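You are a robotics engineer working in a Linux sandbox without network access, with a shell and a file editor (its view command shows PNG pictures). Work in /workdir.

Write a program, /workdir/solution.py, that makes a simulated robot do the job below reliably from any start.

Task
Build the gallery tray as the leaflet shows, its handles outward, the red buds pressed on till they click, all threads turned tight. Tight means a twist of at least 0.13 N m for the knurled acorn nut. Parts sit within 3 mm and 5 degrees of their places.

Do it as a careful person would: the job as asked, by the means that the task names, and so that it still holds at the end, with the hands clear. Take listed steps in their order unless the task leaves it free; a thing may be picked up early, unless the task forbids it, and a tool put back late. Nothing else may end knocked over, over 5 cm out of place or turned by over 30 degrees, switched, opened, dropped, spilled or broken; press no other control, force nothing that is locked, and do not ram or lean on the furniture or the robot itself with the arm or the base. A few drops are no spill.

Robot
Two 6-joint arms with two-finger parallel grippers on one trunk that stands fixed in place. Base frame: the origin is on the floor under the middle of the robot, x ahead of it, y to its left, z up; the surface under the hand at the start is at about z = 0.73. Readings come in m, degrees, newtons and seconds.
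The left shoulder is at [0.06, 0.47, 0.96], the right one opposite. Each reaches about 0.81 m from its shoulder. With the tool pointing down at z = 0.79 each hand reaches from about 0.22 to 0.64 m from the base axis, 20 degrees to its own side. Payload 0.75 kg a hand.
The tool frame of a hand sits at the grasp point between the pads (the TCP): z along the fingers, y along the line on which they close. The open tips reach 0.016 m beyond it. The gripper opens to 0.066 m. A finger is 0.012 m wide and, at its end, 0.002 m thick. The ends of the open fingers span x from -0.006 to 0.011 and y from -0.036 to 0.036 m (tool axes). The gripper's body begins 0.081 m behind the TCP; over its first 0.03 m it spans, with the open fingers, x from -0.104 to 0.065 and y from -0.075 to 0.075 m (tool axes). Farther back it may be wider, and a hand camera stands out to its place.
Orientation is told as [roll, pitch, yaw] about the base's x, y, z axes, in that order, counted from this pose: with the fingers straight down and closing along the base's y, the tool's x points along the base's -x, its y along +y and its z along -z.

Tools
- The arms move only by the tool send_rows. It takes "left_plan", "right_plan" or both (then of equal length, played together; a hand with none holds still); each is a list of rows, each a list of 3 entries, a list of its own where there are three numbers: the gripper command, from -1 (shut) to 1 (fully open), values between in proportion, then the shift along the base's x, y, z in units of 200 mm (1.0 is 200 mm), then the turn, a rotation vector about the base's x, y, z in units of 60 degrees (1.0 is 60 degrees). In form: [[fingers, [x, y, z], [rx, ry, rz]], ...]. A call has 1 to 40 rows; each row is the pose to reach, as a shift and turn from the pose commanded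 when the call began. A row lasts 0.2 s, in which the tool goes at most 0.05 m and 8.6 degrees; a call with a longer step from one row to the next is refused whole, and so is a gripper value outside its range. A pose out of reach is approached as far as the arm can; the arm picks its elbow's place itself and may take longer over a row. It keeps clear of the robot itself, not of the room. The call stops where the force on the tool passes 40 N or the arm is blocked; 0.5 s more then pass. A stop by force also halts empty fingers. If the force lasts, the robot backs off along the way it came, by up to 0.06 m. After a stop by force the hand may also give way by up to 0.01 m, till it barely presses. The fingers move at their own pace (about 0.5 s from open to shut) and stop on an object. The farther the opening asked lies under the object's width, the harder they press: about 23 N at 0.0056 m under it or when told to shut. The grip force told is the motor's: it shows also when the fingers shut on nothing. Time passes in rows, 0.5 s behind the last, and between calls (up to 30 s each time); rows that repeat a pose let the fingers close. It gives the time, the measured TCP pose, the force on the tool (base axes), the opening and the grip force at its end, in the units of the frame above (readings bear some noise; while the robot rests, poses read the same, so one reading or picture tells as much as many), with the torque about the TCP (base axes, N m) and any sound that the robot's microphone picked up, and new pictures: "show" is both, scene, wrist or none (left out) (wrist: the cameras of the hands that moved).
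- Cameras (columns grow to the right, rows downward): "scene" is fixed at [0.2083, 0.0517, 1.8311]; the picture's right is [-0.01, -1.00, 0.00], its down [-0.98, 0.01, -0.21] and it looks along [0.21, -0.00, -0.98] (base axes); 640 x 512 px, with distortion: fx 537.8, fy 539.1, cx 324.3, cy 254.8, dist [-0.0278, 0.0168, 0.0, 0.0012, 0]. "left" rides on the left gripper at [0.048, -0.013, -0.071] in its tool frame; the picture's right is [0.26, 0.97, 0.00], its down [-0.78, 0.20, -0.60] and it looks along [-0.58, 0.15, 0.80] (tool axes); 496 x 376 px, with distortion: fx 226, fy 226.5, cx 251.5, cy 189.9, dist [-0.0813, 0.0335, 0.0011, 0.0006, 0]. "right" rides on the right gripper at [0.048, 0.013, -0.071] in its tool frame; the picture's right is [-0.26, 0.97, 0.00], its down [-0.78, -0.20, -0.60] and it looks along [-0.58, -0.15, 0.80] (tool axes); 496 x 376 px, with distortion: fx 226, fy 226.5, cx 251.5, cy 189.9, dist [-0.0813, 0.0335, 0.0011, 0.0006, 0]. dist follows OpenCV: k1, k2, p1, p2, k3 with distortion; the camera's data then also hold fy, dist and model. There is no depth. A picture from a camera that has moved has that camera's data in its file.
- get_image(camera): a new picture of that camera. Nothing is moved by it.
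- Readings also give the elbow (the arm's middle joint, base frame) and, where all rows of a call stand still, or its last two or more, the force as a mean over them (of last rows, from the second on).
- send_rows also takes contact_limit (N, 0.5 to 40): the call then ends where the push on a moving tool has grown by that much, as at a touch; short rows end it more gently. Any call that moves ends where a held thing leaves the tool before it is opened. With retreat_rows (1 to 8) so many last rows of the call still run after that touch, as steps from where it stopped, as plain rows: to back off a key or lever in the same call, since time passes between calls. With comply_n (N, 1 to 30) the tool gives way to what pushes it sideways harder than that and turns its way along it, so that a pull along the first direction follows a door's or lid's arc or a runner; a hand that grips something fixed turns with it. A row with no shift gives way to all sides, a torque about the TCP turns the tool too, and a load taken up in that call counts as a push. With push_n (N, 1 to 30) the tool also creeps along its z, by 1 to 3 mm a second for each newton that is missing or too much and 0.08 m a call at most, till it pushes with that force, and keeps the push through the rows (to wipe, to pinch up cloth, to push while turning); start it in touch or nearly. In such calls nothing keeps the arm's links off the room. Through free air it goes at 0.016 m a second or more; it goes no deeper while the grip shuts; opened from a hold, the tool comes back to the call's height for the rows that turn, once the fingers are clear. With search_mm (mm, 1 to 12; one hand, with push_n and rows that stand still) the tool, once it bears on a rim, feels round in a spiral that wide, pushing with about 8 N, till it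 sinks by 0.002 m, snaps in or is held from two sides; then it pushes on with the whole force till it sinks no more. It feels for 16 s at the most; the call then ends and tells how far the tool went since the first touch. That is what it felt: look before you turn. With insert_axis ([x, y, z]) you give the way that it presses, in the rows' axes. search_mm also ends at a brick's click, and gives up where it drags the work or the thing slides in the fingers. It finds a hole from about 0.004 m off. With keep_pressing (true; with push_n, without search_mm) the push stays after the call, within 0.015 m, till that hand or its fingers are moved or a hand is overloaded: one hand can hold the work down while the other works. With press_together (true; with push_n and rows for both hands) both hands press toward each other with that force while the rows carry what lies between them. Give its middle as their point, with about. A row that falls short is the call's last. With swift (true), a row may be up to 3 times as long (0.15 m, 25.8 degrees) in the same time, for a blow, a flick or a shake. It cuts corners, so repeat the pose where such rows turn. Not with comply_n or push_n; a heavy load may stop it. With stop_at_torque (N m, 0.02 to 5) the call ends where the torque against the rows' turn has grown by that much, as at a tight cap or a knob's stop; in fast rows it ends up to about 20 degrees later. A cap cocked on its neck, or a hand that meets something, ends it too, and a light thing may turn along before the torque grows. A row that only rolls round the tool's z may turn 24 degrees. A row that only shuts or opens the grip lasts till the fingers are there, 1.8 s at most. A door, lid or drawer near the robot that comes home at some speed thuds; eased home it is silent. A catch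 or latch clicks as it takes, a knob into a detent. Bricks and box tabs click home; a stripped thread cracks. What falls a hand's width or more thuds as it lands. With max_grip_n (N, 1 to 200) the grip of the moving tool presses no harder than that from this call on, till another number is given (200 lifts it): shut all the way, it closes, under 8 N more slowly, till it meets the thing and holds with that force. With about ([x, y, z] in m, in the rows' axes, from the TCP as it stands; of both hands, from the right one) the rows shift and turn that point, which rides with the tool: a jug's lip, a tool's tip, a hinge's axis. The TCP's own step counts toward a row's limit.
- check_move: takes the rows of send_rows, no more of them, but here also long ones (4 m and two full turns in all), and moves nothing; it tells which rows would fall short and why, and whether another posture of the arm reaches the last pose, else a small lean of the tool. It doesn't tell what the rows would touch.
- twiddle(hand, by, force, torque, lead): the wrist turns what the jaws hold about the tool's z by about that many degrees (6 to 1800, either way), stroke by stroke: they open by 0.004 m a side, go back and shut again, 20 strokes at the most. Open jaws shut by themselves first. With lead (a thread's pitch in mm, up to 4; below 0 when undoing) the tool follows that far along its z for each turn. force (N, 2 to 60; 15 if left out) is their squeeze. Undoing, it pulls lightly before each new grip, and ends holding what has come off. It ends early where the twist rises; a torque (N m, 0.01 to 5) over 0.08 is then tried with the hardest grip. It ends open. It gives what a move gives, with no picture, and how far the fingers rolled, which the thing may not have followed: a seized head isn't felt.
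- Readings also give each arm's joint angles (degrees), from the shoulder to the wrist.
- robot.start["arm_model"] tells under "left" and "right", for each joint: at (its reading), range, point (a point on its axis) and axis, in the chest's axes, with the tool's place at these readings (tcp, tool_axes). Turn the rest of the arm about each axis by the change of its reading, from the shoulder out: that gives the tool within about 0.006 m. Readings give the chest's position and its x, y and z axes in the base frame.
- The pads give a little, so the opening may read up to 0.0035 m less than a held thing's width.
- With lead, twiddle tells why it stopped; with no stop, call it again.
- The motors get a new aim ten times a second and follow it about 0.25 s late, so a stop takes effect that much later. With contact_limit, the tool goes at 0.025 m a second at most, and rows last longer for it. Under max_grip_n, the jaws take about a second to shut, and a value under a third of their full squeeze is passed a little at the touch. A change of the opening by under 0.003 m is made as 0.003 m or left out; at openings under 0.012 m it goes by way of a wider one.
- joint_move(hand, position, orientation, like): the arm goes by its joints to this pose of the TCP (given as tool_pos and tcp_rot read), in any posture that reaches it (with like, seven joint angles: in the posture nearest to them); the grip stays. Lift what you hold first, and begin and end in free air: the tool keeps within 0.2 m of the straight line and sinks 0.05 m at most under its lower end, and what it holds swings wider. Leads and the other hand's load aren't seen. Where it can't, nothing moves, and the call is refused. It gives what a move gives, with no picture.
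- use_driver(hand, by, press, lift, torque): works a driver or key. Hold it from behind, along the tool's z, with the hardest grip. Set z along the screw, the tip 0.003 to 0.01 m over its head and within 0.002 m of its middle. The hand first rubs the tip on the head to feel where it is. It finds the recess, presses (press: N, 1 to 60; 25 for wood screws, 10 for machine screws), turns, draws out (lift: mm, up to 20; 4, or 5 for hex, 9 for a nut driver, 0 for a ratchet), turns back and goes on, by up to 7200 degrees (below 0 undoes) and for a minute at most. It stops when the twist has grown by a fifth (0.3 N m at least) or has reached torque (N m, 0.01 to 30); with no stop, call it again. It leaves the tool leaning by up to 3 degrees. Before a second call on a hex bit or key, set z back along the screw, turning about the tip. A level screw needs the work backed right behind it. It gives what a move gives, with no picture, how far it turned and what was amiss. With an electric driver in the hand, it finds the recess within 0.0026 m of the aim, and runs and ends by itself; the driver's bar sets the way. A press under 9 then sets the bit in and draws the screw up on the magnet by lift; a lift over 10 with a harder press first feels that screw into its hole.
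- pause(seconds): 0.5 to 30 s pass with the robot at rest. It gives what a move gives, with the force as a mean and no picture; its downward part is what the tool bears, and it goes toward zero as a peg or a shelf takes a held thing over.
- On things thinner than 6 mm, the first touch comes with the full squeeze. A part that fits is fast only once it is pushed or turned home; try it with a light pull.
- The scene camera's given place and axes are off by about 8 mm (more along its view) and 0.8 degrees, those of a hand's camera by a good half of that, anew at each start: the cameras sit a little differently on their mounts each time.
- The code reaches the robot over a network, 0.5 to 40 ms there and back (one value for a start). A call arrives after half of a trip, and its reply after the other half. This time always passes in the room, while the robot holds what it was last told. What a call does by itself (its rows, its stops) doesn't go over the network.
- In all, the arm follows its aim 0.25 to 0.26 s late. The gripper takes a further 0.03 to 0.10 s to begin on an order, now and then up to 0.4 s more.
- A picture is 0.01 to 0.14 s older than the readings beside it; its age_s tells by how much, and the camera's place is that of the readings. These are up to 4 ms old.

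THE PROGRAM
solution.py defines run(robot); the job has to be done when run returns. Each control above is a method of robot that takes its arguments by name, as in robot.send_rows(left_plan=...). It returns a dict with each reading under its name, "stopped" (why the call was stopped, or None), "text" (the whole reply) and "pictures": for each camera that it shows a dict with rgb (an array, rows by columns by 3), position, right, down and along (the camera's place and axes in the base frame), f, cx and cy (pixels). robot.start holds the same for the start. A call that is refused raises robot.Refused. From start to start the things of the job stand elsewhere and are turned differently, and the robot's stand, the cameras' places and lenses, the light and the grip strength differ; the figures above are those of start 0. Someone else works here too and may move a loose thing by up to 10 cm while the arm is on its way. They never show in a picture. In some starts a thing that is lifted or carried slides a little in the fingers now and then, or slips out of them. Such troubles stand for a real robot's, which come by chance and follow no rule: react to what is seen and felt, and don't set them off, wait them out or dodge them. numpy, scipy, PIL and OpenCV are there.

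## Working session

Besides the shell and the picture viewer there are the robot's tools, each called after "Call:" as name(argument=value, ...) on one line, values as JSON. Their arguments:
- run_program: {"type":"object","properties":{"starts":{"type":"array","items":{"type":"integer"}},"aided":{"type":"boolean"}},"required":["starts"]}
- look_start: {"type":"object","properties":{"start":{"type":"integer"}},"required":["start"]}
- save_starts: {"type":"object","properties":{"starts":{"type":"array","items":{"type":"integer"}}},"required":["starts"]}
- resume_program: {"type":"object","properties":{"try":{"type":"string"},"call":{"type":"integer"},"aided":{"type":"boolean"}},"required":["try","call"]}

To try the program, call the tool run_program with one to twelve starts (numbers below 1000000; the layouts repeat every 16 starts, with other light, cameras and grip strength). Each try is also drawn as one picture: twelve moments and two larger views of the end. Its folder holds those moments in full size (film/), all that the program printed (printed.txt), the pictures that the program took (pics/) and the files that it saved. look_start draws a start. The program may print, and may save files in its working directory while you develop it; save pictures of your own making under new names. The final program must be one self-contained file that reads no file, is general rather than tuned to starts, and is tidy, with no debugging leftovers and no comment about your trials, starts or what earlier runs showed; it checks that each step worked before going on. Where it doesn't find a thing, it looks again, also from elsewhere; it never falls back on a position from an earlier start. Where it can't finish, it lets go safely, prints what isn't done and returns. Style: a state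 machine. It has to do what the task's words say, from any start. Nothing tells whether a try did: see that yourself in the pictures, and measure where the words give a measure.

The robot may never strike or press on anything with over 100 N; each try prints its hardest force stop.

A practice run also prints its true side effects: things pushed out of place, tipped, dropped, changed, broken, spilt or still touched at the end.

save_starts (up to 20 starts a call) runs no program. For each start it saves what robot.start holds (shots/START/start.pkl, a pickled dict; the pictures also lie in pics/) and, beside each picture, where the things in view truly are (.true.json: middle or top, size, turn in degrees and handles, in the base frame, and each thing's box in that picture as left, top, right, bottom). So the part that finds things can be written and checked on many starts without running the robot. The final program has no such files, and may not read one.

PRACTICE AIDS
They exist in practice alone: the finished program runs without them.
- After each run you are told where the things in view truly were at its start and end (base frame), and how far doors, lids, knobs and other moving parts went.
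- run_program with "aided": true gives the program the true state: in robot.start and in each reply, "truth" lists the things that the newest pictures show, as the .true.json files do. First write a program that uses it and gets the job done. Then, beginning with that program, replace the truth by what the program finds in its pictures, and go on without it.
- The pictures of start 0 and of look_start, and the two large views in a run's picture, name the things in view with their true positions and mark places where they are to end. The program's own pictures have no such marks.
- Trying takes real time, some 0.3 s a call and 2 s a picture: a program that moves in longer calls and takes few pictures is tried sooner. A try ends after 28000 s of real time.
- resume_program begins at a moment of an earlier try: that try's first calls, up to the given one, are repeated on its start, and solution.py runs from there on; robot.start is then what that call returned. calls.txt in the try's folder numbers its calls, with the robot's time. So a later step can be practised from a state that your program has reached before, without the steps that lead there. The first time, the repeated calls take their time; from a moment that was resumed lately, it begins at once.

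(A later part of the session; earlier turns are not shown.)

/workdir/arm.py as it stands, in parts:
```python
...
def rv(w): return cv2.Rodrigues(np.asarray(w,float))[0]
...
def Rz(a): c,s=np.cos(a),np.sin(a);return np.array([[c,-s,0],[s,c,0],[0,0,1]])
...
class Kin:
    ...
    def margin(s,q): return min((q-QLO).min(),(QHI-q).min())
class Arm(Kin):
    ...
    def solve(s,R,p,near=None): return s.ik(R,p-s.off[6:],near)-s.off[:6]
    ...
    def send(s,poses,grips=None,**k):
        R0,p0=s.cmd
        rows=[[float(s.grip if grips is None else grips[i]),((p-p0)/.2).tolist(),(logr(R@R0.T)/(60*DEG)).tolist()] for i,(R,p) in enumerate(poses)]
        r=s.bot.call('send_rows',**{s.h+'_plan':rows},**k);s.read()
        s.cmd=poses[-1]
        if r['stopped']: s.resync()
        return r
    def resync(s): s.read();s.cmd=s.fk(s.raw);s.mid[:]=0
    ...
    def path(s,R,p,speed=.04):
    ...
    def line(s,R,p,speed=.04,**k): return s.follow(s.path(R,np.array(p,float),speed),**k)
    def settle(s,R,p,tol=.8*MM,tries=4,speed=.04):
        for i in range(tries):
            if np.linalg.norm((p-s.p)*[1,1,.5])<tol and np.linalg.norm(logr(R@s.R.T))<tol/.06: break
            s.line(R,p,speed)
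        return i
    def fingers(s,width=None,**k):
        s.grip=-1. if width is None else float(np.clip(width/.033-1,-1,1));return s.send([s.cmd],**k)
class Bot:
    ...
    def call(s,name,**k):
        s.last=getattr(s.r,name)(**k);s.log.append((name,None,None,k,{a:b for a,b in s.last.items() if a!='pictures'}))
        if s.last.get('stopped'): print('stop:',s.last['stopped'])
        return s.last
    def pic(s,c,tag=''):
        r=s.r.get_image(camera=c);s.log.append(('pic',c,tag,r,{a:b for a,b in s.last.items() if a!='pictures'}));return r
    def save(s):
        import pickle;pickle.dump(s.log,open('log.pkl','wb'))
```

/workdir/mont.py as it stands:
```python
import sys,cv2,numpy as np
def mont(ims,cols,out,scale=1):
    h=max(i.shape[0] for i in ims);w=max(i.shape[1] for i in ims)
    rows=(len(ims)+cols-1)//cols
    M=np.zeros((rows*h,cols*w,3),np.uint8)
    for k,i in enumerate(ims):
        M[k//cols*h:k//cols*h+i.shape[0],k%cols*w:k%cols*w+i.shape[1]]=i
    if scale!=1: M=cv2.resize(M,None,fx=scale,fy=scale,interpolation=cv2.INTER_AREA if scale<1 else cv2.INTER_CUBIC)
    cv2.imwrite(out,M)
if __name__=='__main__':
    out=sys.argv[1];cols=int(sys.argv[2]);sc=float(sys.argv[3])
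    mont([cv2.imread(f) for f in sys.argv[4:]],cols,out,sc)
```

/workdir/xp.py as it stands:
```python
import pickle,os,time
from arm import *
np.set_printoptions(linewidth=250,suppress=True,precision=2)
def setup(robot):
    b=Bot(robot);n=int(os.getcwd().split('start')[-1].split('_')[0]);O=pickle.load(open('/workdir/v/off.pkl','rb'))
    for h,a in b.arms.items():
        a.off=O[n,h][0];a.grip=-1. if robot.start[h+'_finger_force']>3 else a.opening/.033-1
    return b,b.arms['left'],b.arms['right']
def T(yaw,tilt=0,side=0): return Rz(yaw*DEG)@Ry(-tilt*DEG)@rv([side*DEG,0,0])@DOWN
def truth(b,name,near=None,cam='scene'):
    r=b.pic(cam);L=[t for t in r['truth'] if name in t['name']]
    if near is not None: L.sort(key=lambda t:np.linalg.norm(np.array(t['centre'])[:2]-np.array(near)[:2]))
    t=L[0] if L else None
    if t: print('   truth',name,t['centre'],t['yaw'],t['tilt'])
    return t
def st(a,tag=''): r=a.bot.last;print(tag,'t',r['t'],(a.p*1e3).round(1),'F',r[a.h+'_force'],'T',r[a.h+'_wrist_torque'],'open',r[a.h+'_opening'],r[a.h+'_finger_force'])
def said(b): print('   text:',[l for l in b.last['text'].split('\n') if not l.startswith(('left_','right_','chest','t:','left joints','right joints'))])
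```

Call:
run_program(starts=[16], aided=true)

```text
start 16: the program ran to its end; ended at 44 s after 39 calls; force stops 0; side effects: none; picture: runs/012_start16/film.png
truly, at the start (base frame, m): cast foot frame middle [0.54, 0.045, 0.779], turned -90.0 degrees; chased oblong plate middle [0.54, 0.338, 0.747], turned -90.0 degrees; baluster middle [0.403, 0.175, 0.755], turned -90.0 degrees; baluster middle [0.349, 0.185, 0.755], turned 39.0 degrees; baluster middle [0.427, 0.282, 0.755], turned -90.0 degrees; baluster middle [0.285, 0.18, 0.738], turned 89.0 degrees; baluster middle [0.335, 0.08, 0.755], turned -31.0 degrees; baluster middle [0.349, 0.455, 0.755], turned 113.0 degrees; gallery rail middle [0.54, -0.252, 0.751], turned -90.0 degrees; scroll handle middle [0.372, -0.306, 0.756], turned -90.0 degrees; scroll handle middle [0.372, 0.396, 0.756], turned 90.0 degrees; rosette middle [0.391, -0.095, 0.744], turned -135.0 degrees; rosette middle [0.329, 0.135, 0.744], turned -148.0 degrees; knurled acorn nut middle [0.314, -0.144, 0.749], turned 62.0 degrees; knurled acorn nut middle [0.377, -0.253, 0.749], turned -16.0 degrees; knurled acorn nut middle [0.288, -0.021, 0.739], turned -105.0 degrees
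truly, at the end (base frame, m): cast foot frame middle [0.533, 0.042, 0.779], turned -93.0 degrees; chased oblong plate middle [0.54, 0.338, 0.747], turned -90.0 degrees; baluster middle [0.403, 0.175, 0.755], turned -90.0 degrees; baluster middle [0.349, 0.185, 0.755], turned 39.0 degrees; baluster middle [0.427, 0.282, 0.755], turned -90.0 degrees; baluster middle [0.285, 0.18, 0.738], turned 89.0 degrees; baluster middle [0.335, 0.08, 0.755], turned -31.0 degrees; baluster middle [0.349, 0.455, 0.755], turned 113.0 degrees; gallery rail middle [0.54, -0.252, 0.751], turned -90.0 degrees; scroll handle middle [0.372, -0.306, 0.756], turned -90.0 degrees; scroll handle middle [0.372, 0.396, 0.756], turned 90.0 degrees; rosette middle [0.391, -0.095, 0.744], turned -135.0 degrees; rosette middle [0.329, 0.135, 0.744], turned -148.0 degrees; knurled acorn nut middle [0.314, -0.144, 0.749], turned 62.0 degrees; knurled acorn nut middle [0.377, -0.253, 0.749], turned -16.0 degrees; knurled acorn nut middle [0.288, -0.021, 0.739], turned -105.0 degrees
   truth frame [0.54, 0.045, 0.779] -90.0 0
[ 42.51  53.61  61.43  10.58  54.63 132.46]
frame settle 1 [-0.51 -0.32 69.49]
down t 10.2 [469.3  44.2 771.4] F [-4.5, 4.9, 0.0] T [-0.01, -0.01, -0.09] open 0.033 0.0
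shut t 11.1 [469.1  43.6 771.1] F [-2.0, 2.8, -0.4] T [0.0, 0.34, -0.09] open 0.0163 26.3
up t 12.9 [463.7  49.  773.6] F [6.6, -6.2, -9.9] T [-0.15, 0.28, -0.09] open 0.0163 25.9
   truth frame [0.536, 0.05, 0.78] -91.0 1
up t 15.0 [466.3  46.2 822.6] F [0.8, -0.6, -11.0] T [-0.12, 0.51, -0.06] open 0.0174 26.4
   truth frame [0.541, 0.049, 0.808] -89.0 15
wait t 17.6 [466.3  46.2 822.6] F [2.2, -3.3, -9.8] T [0.01, 0.54, -0.05] open 0.0174 25.8
   truth frame [0.542, 0.048, 0.81] -89.0 15
   truth frame [0.537, 0.045, 0.779] -91.0 0
[ 41.62  51.91  62.55  14.17  55.59 129.  ]
frame settle 3 [-0.84 -1.06 71.58]
down t 32.1 [465.4  46.4 780.4] F [2.2, -1.9, -3.7] T [0.04, 0.02, 0.0] open 0.0333 0.1
shut t 33.1 [465.3  46.9 780.7] F [-0.1, 1.5, 0.2] T [-0.14, 0.21, 0.14] open 0.0054 26.1
up t 34.8 [461.4  51.2 786.1] F [2.0, -1.0, -9.3] T [-0.04, 0.22, -0.01] open 0.0056 26.2
   truth frame [0.533, 0.048, 0.782] -93.0 2
up t 37.0 [463.6  47.5 834.9] F [3.6, -2.7, -10.6] T [0.1, 0.57, -0.07] open 0.0061 26.3
   truth frame [0.535, 0.044, 0.828] -93.0 4
wait t 39.5 [463.6  47.5 834.9] F [4.1, -2.9, -11.0] T [0.05, 0.56, -0.06] open 0.0061 25.7
   truth frame [0.536, 0.043, 0.83] -93.0 4
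```

```bash
cd /workdir
python - <<'E'
import pickle,glob,numpy as np
for f in sorted(glob.glob('runs/00[45]*/log.pkl')):
    L=pickle.load(open(f,'rb'));o=[]
    for h in('left','right'):
        v=[(e[4][h+'_finger_force'],e[4][h+'_opening']) for e in L if e[0]=='rows'];v=np.array(v);k=v[:,1]<.003
        o.append((np.median(v[k,0]) if k.any() else None,np.median(v[k,1]) if k.any() else None))
    print(f[5:16],o)
E
cat > t10.py <<'E'
from efit import *
from mont import mont
import glob
ims=[]
for f in sorted(glob.glob('v/00*.pkl'))[1:]:
    for c in pickle.load(open(f,'rb')):
        for t in c.truth:
            k=t['name']
            if k in('baluster','knurled acorn nut','rosette','enamel bud'):
                Q=(np.array(t['centre'])-c.c)@c.R;uv=c.pc(Q)
                if .07<Q[2]<.125 and 50<uv[0]<446 and 50<uv[1]<200 and c.q[0]>.5 and c.st[c.name+'_opening']>.04:
                    x,y=uv.astype(int);ims.append((k,t['tilt']>5,Q[2],cv2.resize(c.rgb[y-48:y+48,x-48:x+48,::-1],None,fx=2,fy=2,interpolation=cv2.INTER_CUBIC)))
out=[]
for key,n in((('baluster',False),6),(('baluster',True),6),(('knurled acorn nut',True),9),(('knurled acorn nut',False),3),(('rosette',False),4),(('enamel bud',True),4)):
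    L=sorted([i for i in ims if i[:2]==key],key=lambda i:i[2]);out+=[i[3] for i in L[:n]];print(key,len(L))
mont(out,8,'v/a.png')
E
python t10.py
```

```text
004_start16 [(np.float64(17.35), np.float64(0.0)), (np.float64(20.0), np.float64(0.0))]
004_start17 [(np.float64(25.7), np.float64(0.0)), (np.float64(25.8), np.float64(0.0))]
004_start18 [(np.float64(25.299999999999997), np.float64(0.0)), (np.float64(25.35), np.float64(0.0))]
004_start19 [(np.float64(25.85), np.float64(0.0)), (np.float64(25.75), np.float64(0.0))]
005_start20 [(np.float64(20.8), np.float64(0.0)), (np.float64(21.2), np.float64(0.0))]
005_start21 [(np.float64(25.8), np.float64(0.0)), (np.float64(25.8), np.float64(0.0))]
005_start22 [(np.float64(20.7), np.float64(0.0)), (np.float64(19.7), np.float64(0.0))]
005_start23 [(np.float64(21.7), np.float64(0.0)), (np.float64(22.0), np.float64(0.0))]
005_start24 [(np.float64(25.2), np.float64(0.0)), (np.float64(25.65), np.float64(0.0))]
005_start25 [(np.float64(24.7), np.float64(0.0)), (np.float64(23.3), np.float64(0.0))]
005_start26 [(np.float64(19.5), np.float64(0.0)), (np.float64(18.5), np.float64(0.0))]
005_start27 [(np.float64(20.3), np.float64(0.0)), (np.float64(20.3), np.float64(0.0))]
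005_start28 [(np.float64(25.8), np.float64(0.0)), (np.float64(24.8), np.float64(0.0))]
005_start29 [(np.float64(23.6), np.float64(0.0)), (np.float64(23.7), np.float64(0.0))]
005_start30 [(np.float64(19.6), np.float64(0.0)), (np.float64(22.3), np.float64(0.0))]
005_start31 [(np.float64(25.8), np.float64(0.0)), (np.float64(25.8), np.float64(0.0))]
('baluster', False) 11
('baluster', True) 1
('knurled acorn nut', True) 4
('knurled acorn nut', False) 1
('rosette', False) 1
('enamel bud', True) 0
```

View /workdir/v/a.png

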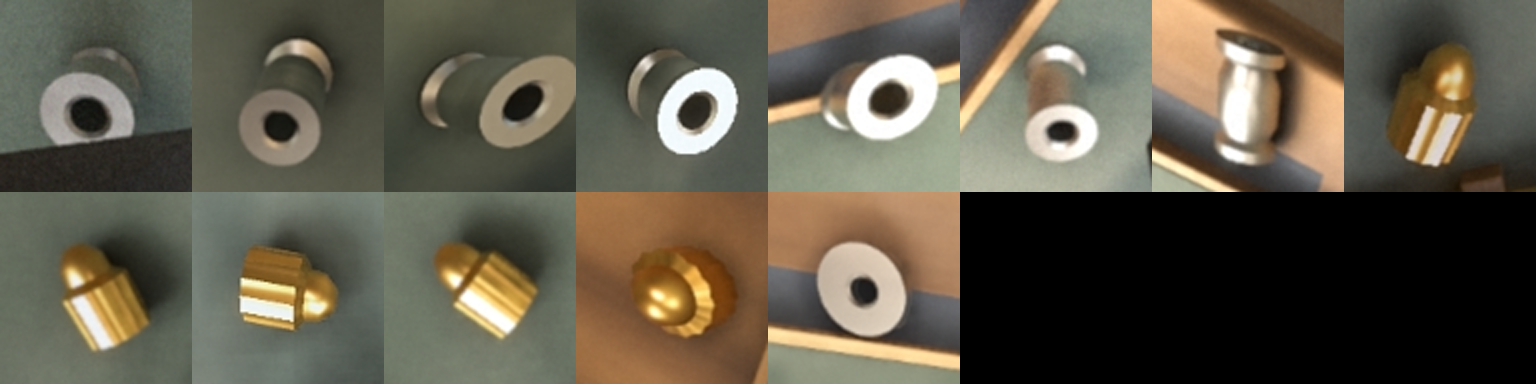

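```bash
cd /workdir && cat > solution.py <<'E'
import sys; sys.path.insert(0,'/workdir')
from xp import *
def run(robot):
    b,a,r=setup(robot);h='left';R=T(-30)
    p=np.array([.427,.282,.771]);a.grip=.1
    a.line(R,p+[0,0,.06]);a.line(R,p+[0,0,.028]);a.settle(R,p+[0,0,.028]);b.pic(h);a.line(R,p,.01);st(a,'down');a.fingers();st(a,'shut');g=a.p-[.427,.282,.74];print(g*1e3);b.pic(h)
    a.line(R,p+[0,0,.10]);g[:2]=0
    S=np.array([.495,.157,.818])
    for off in ([0,0,0],[.0025,0,0],[0,-.0035,0]):
        p=S+g+off+[0,0,.004];a.line(R,p+[0,0,.01]);a.settle(R,p);st(a,'over');b.pic(h);truth(b,'balus',S,h)
        t0=b.last['t'];a.send([a.cmd]*2,push_n=3,search_mm=6);a.resync();said(b);st(a,'searched');truth(b,'balus',S,h);truth(b,'frame',S,h)
        a.line(R,a.p*[1,1,0]+[0,0,.865],.01)
    a.line(R,S+g+[0,0,.004]);a.settle(R,S+g+[0,0,.004]);a.line(R,S+g-[0,0,.01],.004);st(a,'plain');truth(b,'balus',S,h)
    a.line(R,S+g-[0,0,.055],.01);st(a,'plain');truth(b,'balus',S,h);a.fingers(.03);a.line(R,S+[0,0,.06]);truth(b,'balus',S,h)
    a.grip=1;a.line(T(-30),[.29,.02,.84]);b.pic(h)
    b.save()
E
```

```text
(no output)
```

Call:
run_program(starts=[16], aided=true)

```text
start 16: the program ran to its end; ended at 81 s after 55 calls; force stops 0; side effects: none; picture: runs/013_start16/film.png
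truly, at the start (base frame, m): cast foot frame middle [0.54, 0.045, 0.779], turned -90.0 degrees; chased oblong plate middle [0.54, 0.338, 0.747], turned -90.0 degrees; baluster middle [0.403, 0.175, 0.755], turned -90.0 degrees; baluster middle [0.349, 0.185, 0.755], turned 39.0 degrees; baluster middle [0.427, 0.282, 0.755], turned -90.0 degrees; baluster middle [0.285, 0.18, 0.738], turned 89.0 degrees; baluster middle [0.335, 0.08, 0.755], turned -31.0 degrees; baluster middle [0.349, 0.455, 0.755], turned 113.0 degrees; gallery rail middle [0.54, -0.252, 0.751], turned -90.0 degrees; scroll handle middle [0.372, -0.306, 0.756], turned -90.0 degrees; scroll handle middle [0.372, 0.396, 0.756], turned 90.0 degrees; rosette middle [0.391, -0.095, 0.744], turned -135.0 degrees; rosette middle [0.329, 0.135, 0.744], turned -148.0 degrees; knurled acorn nut middle [0.314, -0.144, 0.749], turned 62.0 degrees; knurled acorn nut middle [0.377, -0.253, 0.749], turned -16.0 degrees; knurled acorn nut middle [0.288, -0.021, 0.739], turned -105.0 degrees
truly, at the end (base frame, m): cast foot frame middle [0.54, 0.044, 0.779], turned -90.0 degrees; chased oblong plate middle [0.54, 0.338, 0.747], turned -90.0 degrees; baluster middle [0.403, 0.175, 0.755], turned -90.0 degrees; baluster middle [0.349, 0.185, 0.755], turned 39.0 degrees; baluster middle [0.494, 0.156, 0.777], turned -95.0 degrees; baluster middle [0.285, 0.18, 0.738], turned 89.0 degrees; baluster middle [0.335, 0.08, 0.755], turned -31.0 degrees; baluster middle [0.349, 0.455, 0.755], turned 113.0 degrees; gallery rail middle [0.54, -0.252, 0.751], turned -90.0 degrees; scroll handle middle [0.372, -0.306, 0.756], turned -90.0 degrees; scroll handle middle [0.372, 0.396, 0.756], turned 90.0 degrees;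 rosette middle [0.391, -0.095, 0.744], turned -135.0 degrees; rosette middle [0.329, 0.135, 0.744], turned -148.0 degrees; knurled acorn nut middle [0.314, -0.144, 0.749], turned 62.0 degrees; knurled acorn nut middle [0.377, -0.253, 0.749], turned -15.0 degrees; knurled acorn nut middle [0.288, -0.021, 0.739], turned -105.0 degrees
down t 8.3 [426.9 282.3 770.8] F [1.9, -0.8, 1.5] T [-0.02, 0.08, -0.06] open 0.036 0.1
shut t 9.3 [426.7 282.5 770.2] F [1.7, -1.1, 5.4] T [0.0, 0.13, -0.03] open 0.0146 26.1
[-0.34  0.52 30.23]
over t 16.6 [495.1 156.4 852.1] F [8.0, -4.6, -1.7] T [0.02, 0.03, 0.0] open 0.0146 26.0
   truth balus [0.496, 0.155, 0.837] -95.0 0
   text: ['the left tool went since the first touch: [-0.0004, 0.0016, -0.0566]']
searched t 29.7 [496.7 156.1 792.3] F [1.4, 1.4, 4.8] T [-0.02, 0.07, 0.1] open 0.0144 26.0
   truth balus [0.498, 0.155, 0.777] -96.0 0
   truth frame [0.542, 0.043, 0.779] -90.0 0
over t 35.5 [498.  157.1 852.7] F [-4.6, 2.7, -0.7] T [0.02, 0.09, -0.01] open 0.0144 25.5
   truth balus [0.499, 0.156, 0.837] -96.0 2
stop: stopped in row 2 (left hand): it sank and bears again, or is held from two sides; the commanded pose is now the measured one
   text: ['the left tool went since the first touch: [0.0028, -0.0049, -0.0561]', 'stopped in row 2 (left hand): it sank and bears again, or is held from two sides; the commanded pose is now the measured one']
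searched t 47.4 [504.4 149.9 792.6] F [-1.2, 0.4, 0.9] T [-0.02, -0.1, -0.02] open 0.0144 25.5
   truth balus [0.505, 0.149, 0.777] -97.0 4
   truth frame [0.54, 0.044, 0.779] -90.0 0
over t 54.1 [494.5 153.4 852.2] F [-7.7, 5.3, -0.4] T [0.06, -0.01, -0.01] open 0.0144 26.1
   truth balus [0.495, 0.153, 0.837] -97.0 5
stop: stopped in row 2 (left hand): it sank and bears again, or is held from two sides; the commanded pose is now the measured one
   text: ['the left tool went since the first touch: [0.0074, -0.0034, -0.0558]', 'stopped in row 2 (left hand): it sank and bears again, or is held from two sides; the commanded pose is now the measured one']
searched t 65.2 [506.2 147.1 792.4] F [-2.2, 0.4, 1.1] T [0.0, -0.09, 0.0] open 0.0144 26.2
   truth balus [0.507, 0.146, 0.777] -96.0 4
   truth frame [0.54, 0.044, 0.779] -90.0 0
plain t 74.3 [494.8 156.2 839.1] F [1.3, -1.2, 1.3] T [0.0, 0.05, 0.0] open 0.0144 25.9
   truth balus [0.495, 0.155, 0.824] -97.0 5
plain t 76.3 [494.  156.6 795.7] F [0.8, -1.0, 1.9] T [0.03, 0.03, -0.05] open 0.0144 26.2
   truth balus [0.494, 0.156, 0.78] -97.0 3
   truth balus [0.494, 0.156, 0.777] -95.0 0
```

```bash
cd /workdir && head -12 runs/013*/printed.txt; ls runs/013*/pics/*png; tail -3 runs/013*/calls.txt
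```

```text
down t 8.3 [426.9 282.3 770.8] F [1.9, -0.8, 1.5] T [-0.02, 0.08, -0.06] open 0.036 0.1
shut t 9.3 [426.7 282.5 770.2] F [1.7, -1.1, 5.4] T [0.0, 0.13, -0.03] open 0.0146 26.1
[-0.34  0.52 30.23]
over t 16.6 [495.1 156.4 852.1] F [8.0, -4.6, -1.7] T [0.02, 0.03, 0.0] open 0.0146 26.0
   truth balus [0.496, 0.155, 0.837] -95.0 0
   text: ['the left tool went since the first touch: [-0.0004, 0.0016, -0.0566]']
searched t 29.7 [496.7 156.1 792.3] F [1.4, 1.4, 4.8] T [-0.02, 0.07, 0.1] open 0.0144 26.0
   truth balus [0.498, 0.155, 0.777] -96.0 0
   truth frame [0.542, 0.043, 0.779] -90.0 0
over t 35.5 [498.  157.1 852.7] F [-4.6, 2.7, -0.7] T [0.02, 0.09, -0.01] open 0.0144 25.5
   truth balus [0.499, 0.156, 0.837] -96.0 2
stop: stopped in row 2 (left hand): it sank and bears again, or is held from two sides; the commanded pose is now the measured one
runs/013_start16/pics/000_left.png
runs/013_start16/pics/000_right.png
runs/013_start16/pics/000_scene.png
runs/013_start16/pics/008_left.png
runs/013_start16/pics/011_left.png
runs/013_start16/pics/019_left.png
runs/013_start16/pics/020_left.png
runs/013_start16/pics/023_left.png
runs/013_start16/pics/024_left.png
runs/013_start16/pics/030_left.png
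runs/013_start16/pics/031_left.png
runs/013_start16/pics/034_left.png
runs/013_start16/pics/035_left.png
runs/013_start16/pics/042_left.png
runs/013_start16/pics/043_left.png
runs/013_start16/pics/046_left.png
runs/013_start16/pics/047_left.png
runs/013_start16/pics/056_left.png
runs/013_start16/pics/059_left.png
runs/013_start16/pics/062_left.png
runs/013_start16/pics/064_left.png
53 78.5 s get_image
54 80.9 s send_rows
55 80.9 s get_image
```

```bash
cd /workdir
P=runs/013_start16/pics; python mont.py v/a.png 3 1 $P/011_left.png $P/019_left.png $P/064_left.png
```

```text
(no output)
```

View /workdir/v/a.png

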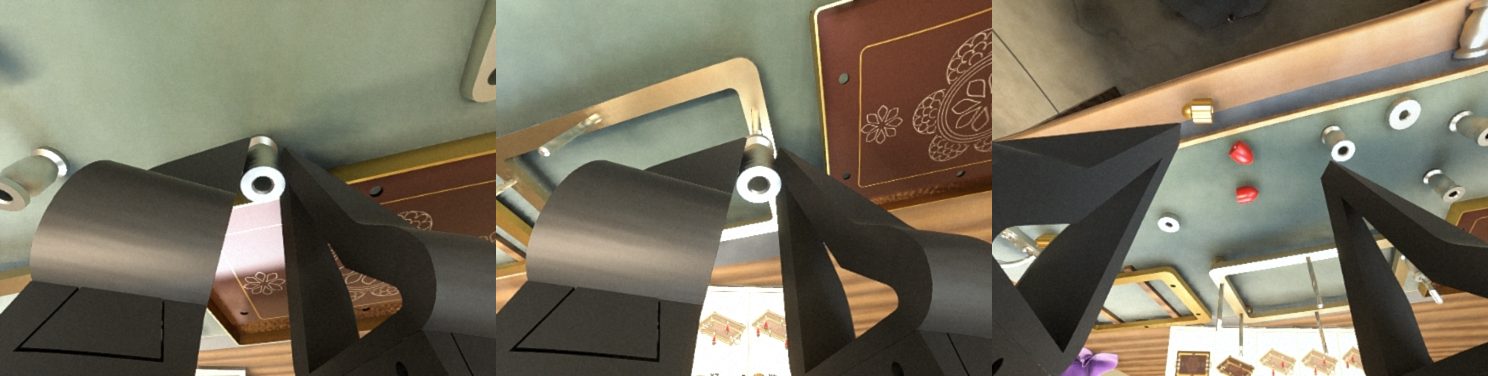

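```bash
cd /workdir && python - <<'E'
import cv2
im=cv2.imread('runs/013_start16/pics/064_left.png')[90:215,175:300]
cv2.imwrite('v/a.png',cv2.resize(im,None,fx=5,fy=5,interpolation=cv2.INTER_CUBIC))
E
```

```text
(no output)
```

View /workdir/v/a.png

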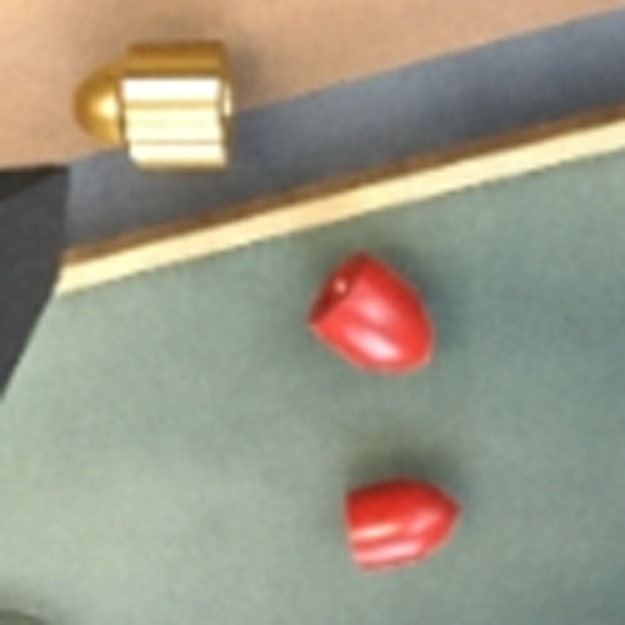

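```bash
cd /workdir && cat >> xp.py <<'E'
def hit(a,pic,uv,z):
    import g0
    n=int(os.getcwd().split('start')[-1].split('_')[0]);he=pickle.load(open('/workdir/v/off.pkl','rb'))[n,a.h][1]
    c=g0.Cam(pic['pictures'][a.h]);c.R=a.R@he[0];c.c=a.p+a.R@he[1];return c.hit(np.array(uv,float),z)
UP=np.array([0,0,1.])
def unit(v): return v/np.linalg.norm(v)
def stand(a,base,ax,dest,zc=.010,width=.032,alphas=(48,40,32,-38,-30)):
    b=a.bot;c=np.cross(UP,ax);best=None
    for al in alphas:
        z=-(np.cos(al*DEG)*UP+np.sin(abs(al)*DEG)*ax);y=c if (np.cross(c,z)[2]<0)==(al>0) else -c;R=np.c_[np.cross(y,z),y,z];g=np.array([.0045,0,.011])
        p=base+ax*zc-R@g;m=a.margin(a.solve(R,p));fin=min(90-abs(al),36 if al>0 else 48);R2=rv(-c*(abs(al)+fin)*DEG)@R
        for yaw in range(-180,180,15):
            R3=Rz(yaw*DEG)@R2;p3=np.array(dest)+[0,0,zc+.002]-R3@g;m3=min(a.margin(a.solve(R3,p3)),m,.15)-.01*abs(a.solve(R3,p3)-a.solve(R,p)).max()-.001*(90-abs(al)-fin)
            if best is None or m3>best[0]: best=(m3,R,p,R3,p3,al,yaw)
    m,R,p,R3,p3,al,yaw=best;print('stand',m,al,yaw,a.solve(R,p)/DEG,a.solve(R3,p3)/DEG)
    a.grip=width/.033-1;a.line(R,p-R[:,2]*.03+[0,0,.06]);a.line(R,p-R[:,2]*.022);a.settle(R,p-R[:,2]*.022);b.pic(a.h);a.line(R,p,.008);st(a,'at');print((a.p-p)*1e3);a.fingers();st(a,'shut');b.pic(a.h)
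    a.line(R,p+[0,0,.07]);a.line(R3,p3+[0,0,.07]);b.pic(a.h);a.line(R3,p3+[0,0,.008]);a.settle(R3,p3+[0,0,.008]);a.line(R3,p3-[0,0,.002],.004);st(a,'set');print((a.p-p3)*1e3);b.pic(a.h)
    a.fingers(width);a.line(R3,p3-R3[:,2]*.03+[0,0,.01],.015);b.pic(a.h);a.line(R3,a.p+[0,0,.05])
E
cat > solution.py <<'E'
import sys; sys.path.insert(0,'/workdir')
from xp import *
def run(robot):
    b,a,r=setup(robot);h='left';a.grip=1;a.line(a.R,a.p+[0,0,.002]);pic=b.pic(h)
    n=hit(a,pic,np.array([[228,105],[75,105]])/5+[174.6,89.6],.7395);u=hit(a,pic,np.array([[352,527],[458,513]])/5+[174.6,89.6],.748);print(n*1e3,u*1e3,np.linalg.norm(u[1]-u[0]))
    ax=unit(n[1]-n[0]);stand(a,n.mean(0)-ax*.012,ax,[.42,.28,.74]);truth(b,'nut',[.42,.28],h)
    ax=unit(u[1]-u[0]);stand(a,u.mean(0)-ax*.010,ax,[.36,.28,.74],.009)
    a.grip=1;a.line(T(-30),[.39,.28,.82]);b.pic(h)
    b.save()
E
```

```text
(no output)
```

Call:
resume_program(try="013_start16", call=54, aided=true)

```text
start 16: the program crashed; ended at 82 s after 2 calls; force stops 0; side effects: none; picture: runs/014_start16/film.png
truly, at the start (base frame, m): cast foot frame middle [0.54, 0.045, 0.779], turned -90.0 degrees; chased oblong plate middle [0.54, 0.338, 0.747], turned -90.0 degrees; baluster middle [0.403, 0.175, 0.755], turned -90.0 degrees; baluster middle [0.349, 0.185, 0.755], turned 39.0 degrees; baluster middle [0.427, 0.282, 0.755], turned -90.0 degrees; baluster middle [0.285, 0.18, 0.738], turned 89.0 degrees; baluster middle [0.335, 0.08, 0.755], turned -31.0 degrees; baluster middle [0.349, 0.455, 0.755], turned 113.0 degrees; gallery rail middle [0.54, -0.252, 0.751], turned -90.0 degrees; scroll handle middle [0.372, -0.306, 0.756], turned -90.0 degrees; scroll handle middle [0.372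, 0.396, 0.756], turned 90.0 degrees; rosette middle [0.391, -0.095, 0.744], turned -135.0 degrees; rosette middle [0.329, 0.135, 0.744], turned -148.0 degrees; knurled acorn nut middle [0.314, -0.144, 0.749], turned 62.0 degrees; knurled acorn nut middle [0.377, -0.253, 0.749], turned -16.0 degrees; knurled acorn nut middle [0.288, -0.021, 0.739], turned -105.0 degrees
truly, at the end (base frame, m): cast foot frame middle [0.54, 0.044, 0.779], turned -90.0 degrees; chased oblong plate middle [0.54, 0.338, 0.747], turned -90.0 degrees; baluster middle [0.403, 0.175, 0.755], turned -90.0 degrees; baluster middle [0.349, 0.185, 0.755], turned 39.0 degrees; baluster middle [0.494, 0.156, 0.777], turned -95.0 degrees; baluster middle [0.285, 0.18, 0.738], turned 89.0 degrees; baluster middle [0.335, 0.08, 0.755], turned -31.0 degrees; baluster middle [0.349, 0.455, 0.755], turned 113.0 degrees; gallery rail middle [0.54, -0.252, 0.751], turned -90.0 degrees; scroll handle middle [0.372, -0.306, 0.756], turned -90.0 degrees; scroll handle middle [0.372, 0.396, 0.756], turned 90.0 degrees; rosette middle [0.391, -0.095, 0.744], turned -135.0 degrees; rosette middle [0.329, 0.135, 0.744], turned -148.0 degrees; knurled acorn nut middle [0.314, -0.144, 0.749], turned 62.0 degrees; knurled acorn nut middle [0.377, -0.253, 0.749], turned -15.0 degrees; knurled acorn nut middle [0.288, -0.021, 0.739], turned -105.0 degrees
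[[292.15  -8.09 739.5 ]
 [285.41 -31.52 739.5 ]] [[372.95 -10.97 748.  ]
 [375.09   9.52 748.  ]] 0.020603720170031904
stand -0.37802148823603016 -38 0 [ 70.79  83.73  11.6  -18.4  117.2  -35.77] [   4.2    41.22  105.26   60.52   62.38 -138.93]
Traceback (most recent call last):
  File "solution.py", line 6, in run
    ax=unit(n[1]-n[0]);stand(a,n.mean(0)-ax*.012,ax,[.42,.28,.74]);truth(b,'nut',[.42,.28],h)
                       ~~~~~^^^^^^^^^^^^^^^^^^^^^^^^^^^^^^^^^^^^^^
  File "/workdir/xp.py", line 33, in stand
    a.grip=width/.033-1;a.line(R,p-R[:,2]*.03+[0,0,.06]);a.line(R,p-R[:,2]*.022);a.settle(R,p-R[:,2]*.022);b.pic(a.h);a.line(R,p,.008);st(a,'at');print((a.p-p)*1e3);a.fingers();st(a,'shut');b.pic(a.h)
                        ~~~~~~^^^^^^^^^^^^^^^^^^^^^^^^^^
  File "/workdir/arm.py", line 74, in line
    def line(s,R,p,speed=.04,**k): return s.follow(s.path(R,np.array(p,float),speed),**k)
                                                   ~~~~~~^^^^^^^^^^^^^^^^^^^^^^^^^^^
  File "/workdir/arm.py", line 64, in path
    q1=s.solve(R,p);assert s.margin(q1)>-8*DEG,np.degrees(q1)
                           ^^^^^^^^^^^^^^^^^^^
AssertionError: [ 71.68  76.36  11.6  -19.55 124.33 -38.14]
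```

```bash
cd /workdir && cat > solution.py <<'E'
import sys; sys.path.insert(0,'/workdir')
from xp import *
def run(robot):
    b,a,r=setup(robot);h='left';a.grip=1;a.line(a.R,a.p+[0,0,.002]);pic=b.pic(h)
    n=hit(a,pic,np.array([[228,105],[75,105]])/5+[174.6,89.6],.7395);u=hit(a,pic,np.array([[352,527],[458,513]])/5+[174.6,89.6],.748)
    ax=unit(u[1]-u[0]);stand(a,u.mean(0)-ax*.010,ax,[.39,.30,.74],.009)
    a.grip=1;a.line(T(-30),[.38,.30,.82]);b.pic(h)
    ax=unit(n[1]-n[0]);stand(r,n.mean(0)-ax*.012,ax,[.385,.01,.74]);truth(b,'nut',[.385,.01],'right')
    r.line(T(0),[.3,-.35,.95])
    b.save()
E
```

```text
(no output)
```

Call:
resume_program(try="013_start16", call=54, aided=true)

```text
start 16: the program ran to its end; ended at 140 s after 47 calls; force stops 0; side effects: none; picture: runs/015_start16/film.png
truly, at the start (base frame, m): cast foot frame middle [0.54, 0.045, 0.779], turned -90.0 degrees; chased oblong plate middle [0.54, 0.338, 0.747], turned -90.0 degrees; baluster middle [0.403, 0.175, 0.755], turned -90.0 degrees; baluster middle [0.349, 0.185, 0.755], turned 39.0 degrees; baluster middle [0.427, 0.282, 0.755], turned -90.0 degrees; baluster middle [0.285, 0.18, 0.738], turned 89.0 degrees; baluster middle [0.335, 0.08, 0.755], turned -31.0 degrees; baluster middle [0.349, 0.455, 0.755], turned 113.0 degrees; gallery rail middle [0.54, -0.252, 0.751], turned -90.0 degrees; scroll handle middle [0.372, -0.306, 0.756], turned -90.0 degrees; scroll handle middle [0.372, 0.396, 0.756], turned 90.0 degrees; rosette middle [0.391, -0.095, 0.744], turned -135.0 degrees; rosette middle [0.329, 0.135, 0.744], turned -148.0 degrees; knurled acorn nut middle [0.314, -0.144, 0.749], turned 62.0 degrees; knurled acorn nut middle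 [0.377, -0.253, 0.749], turned -16.0 degrees; knurled acorn nut middle [0.288, -0.021, 0.739], turned -105.0 degrees
truly, at the end (base frame, m): cast foot frame middle [0.54, 0.044, 0.779], turned -90.0 degrees; chased oblong plate middle [0.54, 0.338, 0.747], turned -90.0 degrees; baluster middle [0.403, 0.175, 0.755], turned -90.0 degrees; baluster middle [0.349, 0.185, 0.755], turned 39.0 degrees; baluster middle [0.494, 0.156, 0.777], turned -95.0 degrees; baluster middle [0.285, 0.18, 0.738], turned 89.0 degrees; baluster middle [0.335, 0.08, 0.755], turned -31.0 degrees; baluster middle [0.349, 0.455, 0.755], turned 113.0 degrees; gallery rail middle [0.54, -0.252, 0.751], turned -90.0 degrees; scroll handle middle [0.372, -0.306, 0.756], turned -90.0 degrees; scroll handle middle [0.372, 0.396, 0.756], turned 90.0 degrees; rosette middle [0.391, -0.095, 0.744], turned -135.0 degrees; rosette middle [0.329, 0.135, 0.744], turned -148.0 degrees; knurled acorn nut middle [0.314, -0.144, 0.749], turned 62.0 degrees; knurled acorn nut middle [0.377, -0.253, 0.749], turned -15.0 degrees; knurled acorn nut middle [0.383, 0.011, 0.752], turned 164.0 degrees
stand 0.1308128249497105 -38 15 [43.93 46.69 88.12 62.88 34.98 84.62] [ 40.26  49.85  85.34 -24.13  87.34 155.67]
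at t 90.9 [375.8  10.4 755.6] F [-6.0, 7.6, 7.4] T [0.01, -0.05, -0.04] open 0.0317 0.2
[0.86 1.74 1.73]
shut t 91.8 [377.3   9.4 755.4] F [-4.1, 6.2, 5.2] T [0.0, -0.05, -0.02] open 0.0147 25.7
set t 100.9 [391.6 294.2 762.7] F [-4.1, 3.4, 6.1] T [0.03, 0.12, -0.03] open 0.0147 26.7
[ 0.84 -0.71  0.98]
stand -0.09793803582216924 -30 90 [ 60.62  36.56 108.41  48.1    8.09 120.26] [ 71.62  61.91  58.69 -53.35  67.69 112.31]
at t 120.9 [286.3 -27.9 746.2] F [-1.7, -2.6, 3.8] T [-0.02, 0.07, 0.01] open 0.032 0.0
[-0.38 -1.11 -0.62]
shut t 121.8 [285.9 -27.4 746.5] F [-1.6, -3.3, 3.1] T [-0.01, -0.09, -0.03] open 0.0178 26.2
set t 132.2 [381.1  12.2 763.1] F [-1.4, -4.6, 2.3] T [-0.03, 0.06, 0.02] open 0.0178 26.0
[1.03 0.74 0.44]
   truth nut [0.383, 0.011, 0.752] 164.0 0
```

```bash
cd /workdir && python mont.py v/a.png 4 0.75 $(ls runs/015*/pics/*png | tail -12); tail -2 runs/015*/calls.txt
```

```text
100 136.9 s get_image
101 139.8 s send_rows
```

```bash
cd /workdir; ls -la v/a.png
```

```text
-rw-r--r-- 1 agent agent 1780536 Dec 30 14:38 v/a.png
```

View /workdir/v/a.png

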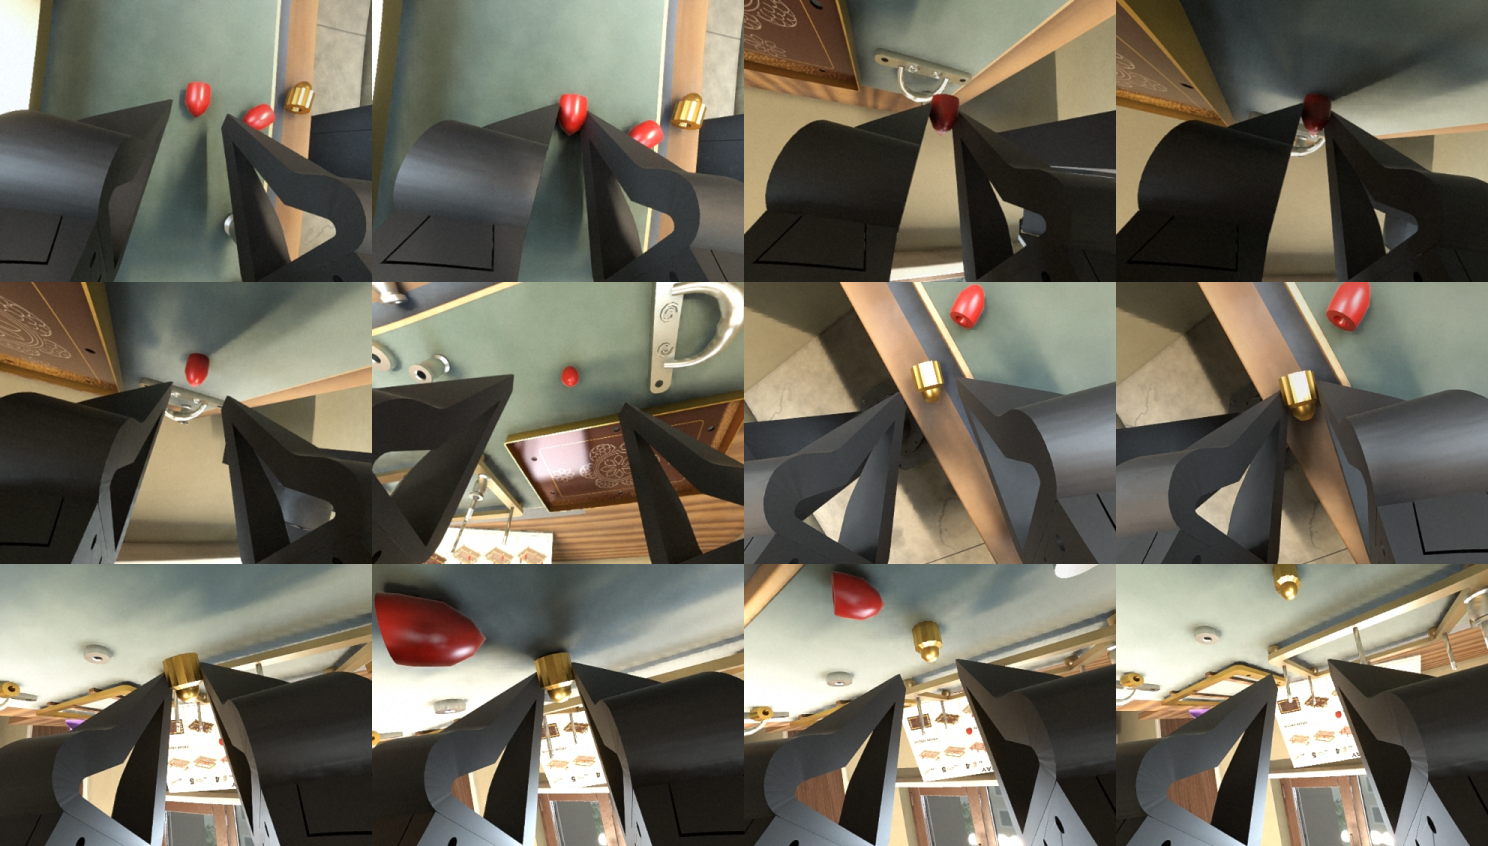

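```bash
cd /workdir && cat > solution.py <<'E'
import sys; sys.path.insert(0,'/workdir')
from xp import *
def run(robot):
    b,a,r=setup(robot);h='left';R=T(-45)
    p=np.array([.383,.011,.759]);a.grip=.0
    a.line(R,[.39,.2,.88]);a.line(R,p+[0,0,.1]);a.line(R,p+[0,0,.028]);a.settle(R,p+[0,0,.028]);b.pic(h);a.line(R,p,.008);st(a,'down');a.fingers();st(a,'shut');g=a.p-[.383,.011,.74];print(g*1e3);b.pic(h)
    a.line(R,p+[0,0,.10]);g[:2]=0
    S=np.array([.495,.156,.818])
    p=S+g+[0,0,.004];a.line(R,p+[0,0,.01]);a.settle(R,p,.0005,6);st(a,'over');b.pic(h);truth(b,'nut',S,h)
    a.line(R,p-[0,0,.007],.003);st(a,'on');truth(b,'nut',S,h)
    a.line(R,p-[0,0,.011],.003);st(a,'on2');truth(b,'nut',S,h)
    for k in range(3):
        b.call('twiddle',hand=h,by=720,lead=1.,force=15,torque=.2);a.resync();said(b);st(a,'tw');truth(b,'nut',S,h);truth(b,'frame',S,h)
    b.save()
E
```

```text
(no output)
```

Call:
resume_program(try="015_start16", call=101, aided=true)

```text
start 16: the program ran to its end; ended at 304 s after 34 calls; force stops 0; side effects: gt frame is still touched; picture: runs/016_start16/film.png
truly, at the start (base frame, m): cast foot frame middle [0.54, 0.045, 0.779], turned -90.0 degrees; chased oblong plate middle [0.54, 0.338, 0.747], turned -90.0 degrees; baluster middle [0.403, 0.175, 0.755], turned -90.0 degrees; baluster middle [0.349, 0.185, 0.755], turned 39.0 degrees; baluster middle [0.427, 0.282, 0.755], turned -90.0 degrees; baluster middle [0.285, 0.18, 0.738], turned 89.0 degrees; baluster middle [0.335, 0.08, 0.755], turned -31.0 degrees; baluster middle [0.349, 0.455, 0.755], turned 113.0 degrees; gallery rail middle [0.54, -0.252, 0.751], turned -90.0 degrees; scroll handle middle [0.372, -0.306, 0.756], turned -90.0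 degrees; scroll handle middle [0.372, 0.396, 0.756], turned 90.0 degrees; rosette middle [0.391, -0.095, 0.744], turned -135.0 degrees; rosette middle [0.329, 0.135, 0.744], turned -148.0 degrees; knurled acorn nut middle [0.314, -0.144, 0.749], turned 62.0 degrees; knurled acorn nut middle [0.377, -0.253, 0.749], turned -16.0 degrees; knurled acorn nut middle [0.288, -0.021, 0.739], turned -105.0 degrees
truly, at the end (base frame, m): cast foot frame middle [0.534, 0.042, 0.779], turned -86.0 degrees; chased oblong plate middle [0.54, 0.338, 0.747], turned -90.0 degrees; baluster middle [0.403, 0.175, 0.755], turned -90.0 degrees; baluster middle [0.349, 0.185, 0.755], turned 39.0 degrees; baluster middle [0.481, 0.151, 0.777], turned -64.0 degrees; baluster middle [0.285, 0.18, 0.738], turned 89.0 degrees; baluster middle [0.335, 0.08, 0.755], turned -31.0 degrees; baluster middle [0.349, 0.455, 0.755], turned 113.0 degrees; gallery rail middle [0.54, -0.252, 0.751], turned -90.0 degrees; scroll handle middle [0.372, -0.306, 0.756], turned -90.0 degrees; scroll handle middle [0.372, 0.396, 0.756], turned 90.0 degrees; rosette middle [0.391, -0.095, 0.744], turned -135.0 degrees; rosette middle [0.329, 0.135, 0.744], turned -148.0 degrees; knurled acorn nut middle [0.314, -0.144, 0.749], turned 62.0 degrees; knurled acorn nut middle [0.377, -0.253, 0.749], turned -15.0 degrees; knurled acorn nut middle [0.424, 0.126, 0.749], turned -139.0 degrees
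down t 150.2 [382.9  12.7 758.6] F [0.8, -1.3, 2.0] T [0.05, 0.01, 0.03] open 0.0326 0.1
shut t 151.1 [381.7  13.  757.1] F [-3.8, 4.8, 3.1] T [-0.14, -0.07, -0.02] open 0.0166 26.1
[-1.27  2.03 17.15]
over t 160.3 [494.5 155.7 839.2] F [0.2, 0.4, 0.0] T [0.03, 0.01, 0.04] open 0.0166 25.6
   truth nut [0.496, 0.154, 0.834] 164.0 0
on t 161.9 [495.3 155.9 836. ] F [2.2, -1.8, 8.6] T [0.11, 0.11, 0.0] open 0.0166 25.6
   truth nut [0.496, 0.154, 0.83] 164.0 0
on2 t 163.5 [495.8 155.5 835.9] F [-6.6, 4.0, 9.6] T [0.13, 0.13, 0.03] open 0.0166 26.1
   truth nut [0.497, 0.153, 0.83] 164.0 0
stop: the grip shut on nothing
   text: ['fingers rolled: 140.0', 'strokes: 2', 'stopped: the grip shut on nothing']
tw t 181.2 [495.4 152.1 831.9] F [1.9, -1.6, -0.3] T [-0.03, -0.02, 0.0] open 0.0053 15.9
   truth nut [0.424, 0.126, 0.749] -139.0 122
   truth frame [0.539, 0.041, 0.779] -89.0 0
stop: the grip shut on nothing
   text: ['fingers rolled: 2.0', 'strokes: 2', 'stopped: the grip shut on nothing']
tw t 250.4 [495.6 146.8 813.9] F [-0.5, 1.3, 1.7] T [-0.07, -0.01, -0.01] open 0.0032 15.7
   truth nut [0.424, 0.126, 0.749] -139.0 122
   truth frame [0.538, 0.04, 0.779] -88.0 0
stop: the grip shut on nothing
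   text: ['fingers rolled: 0.0', 'strokes: 0', 'stopped: the grip shut on nothing']
tw t 303.9 [496.8 141.9 792.9] F [-1.1, 1.3, 0.9] T [-0.01, -0.02, 0.01] open 0.0 5.8
   truth nut [0.424, 0.126, 0.749] -139.0 122
   truth frame [0.534, 0.042, 0.779] -86.0 0
```

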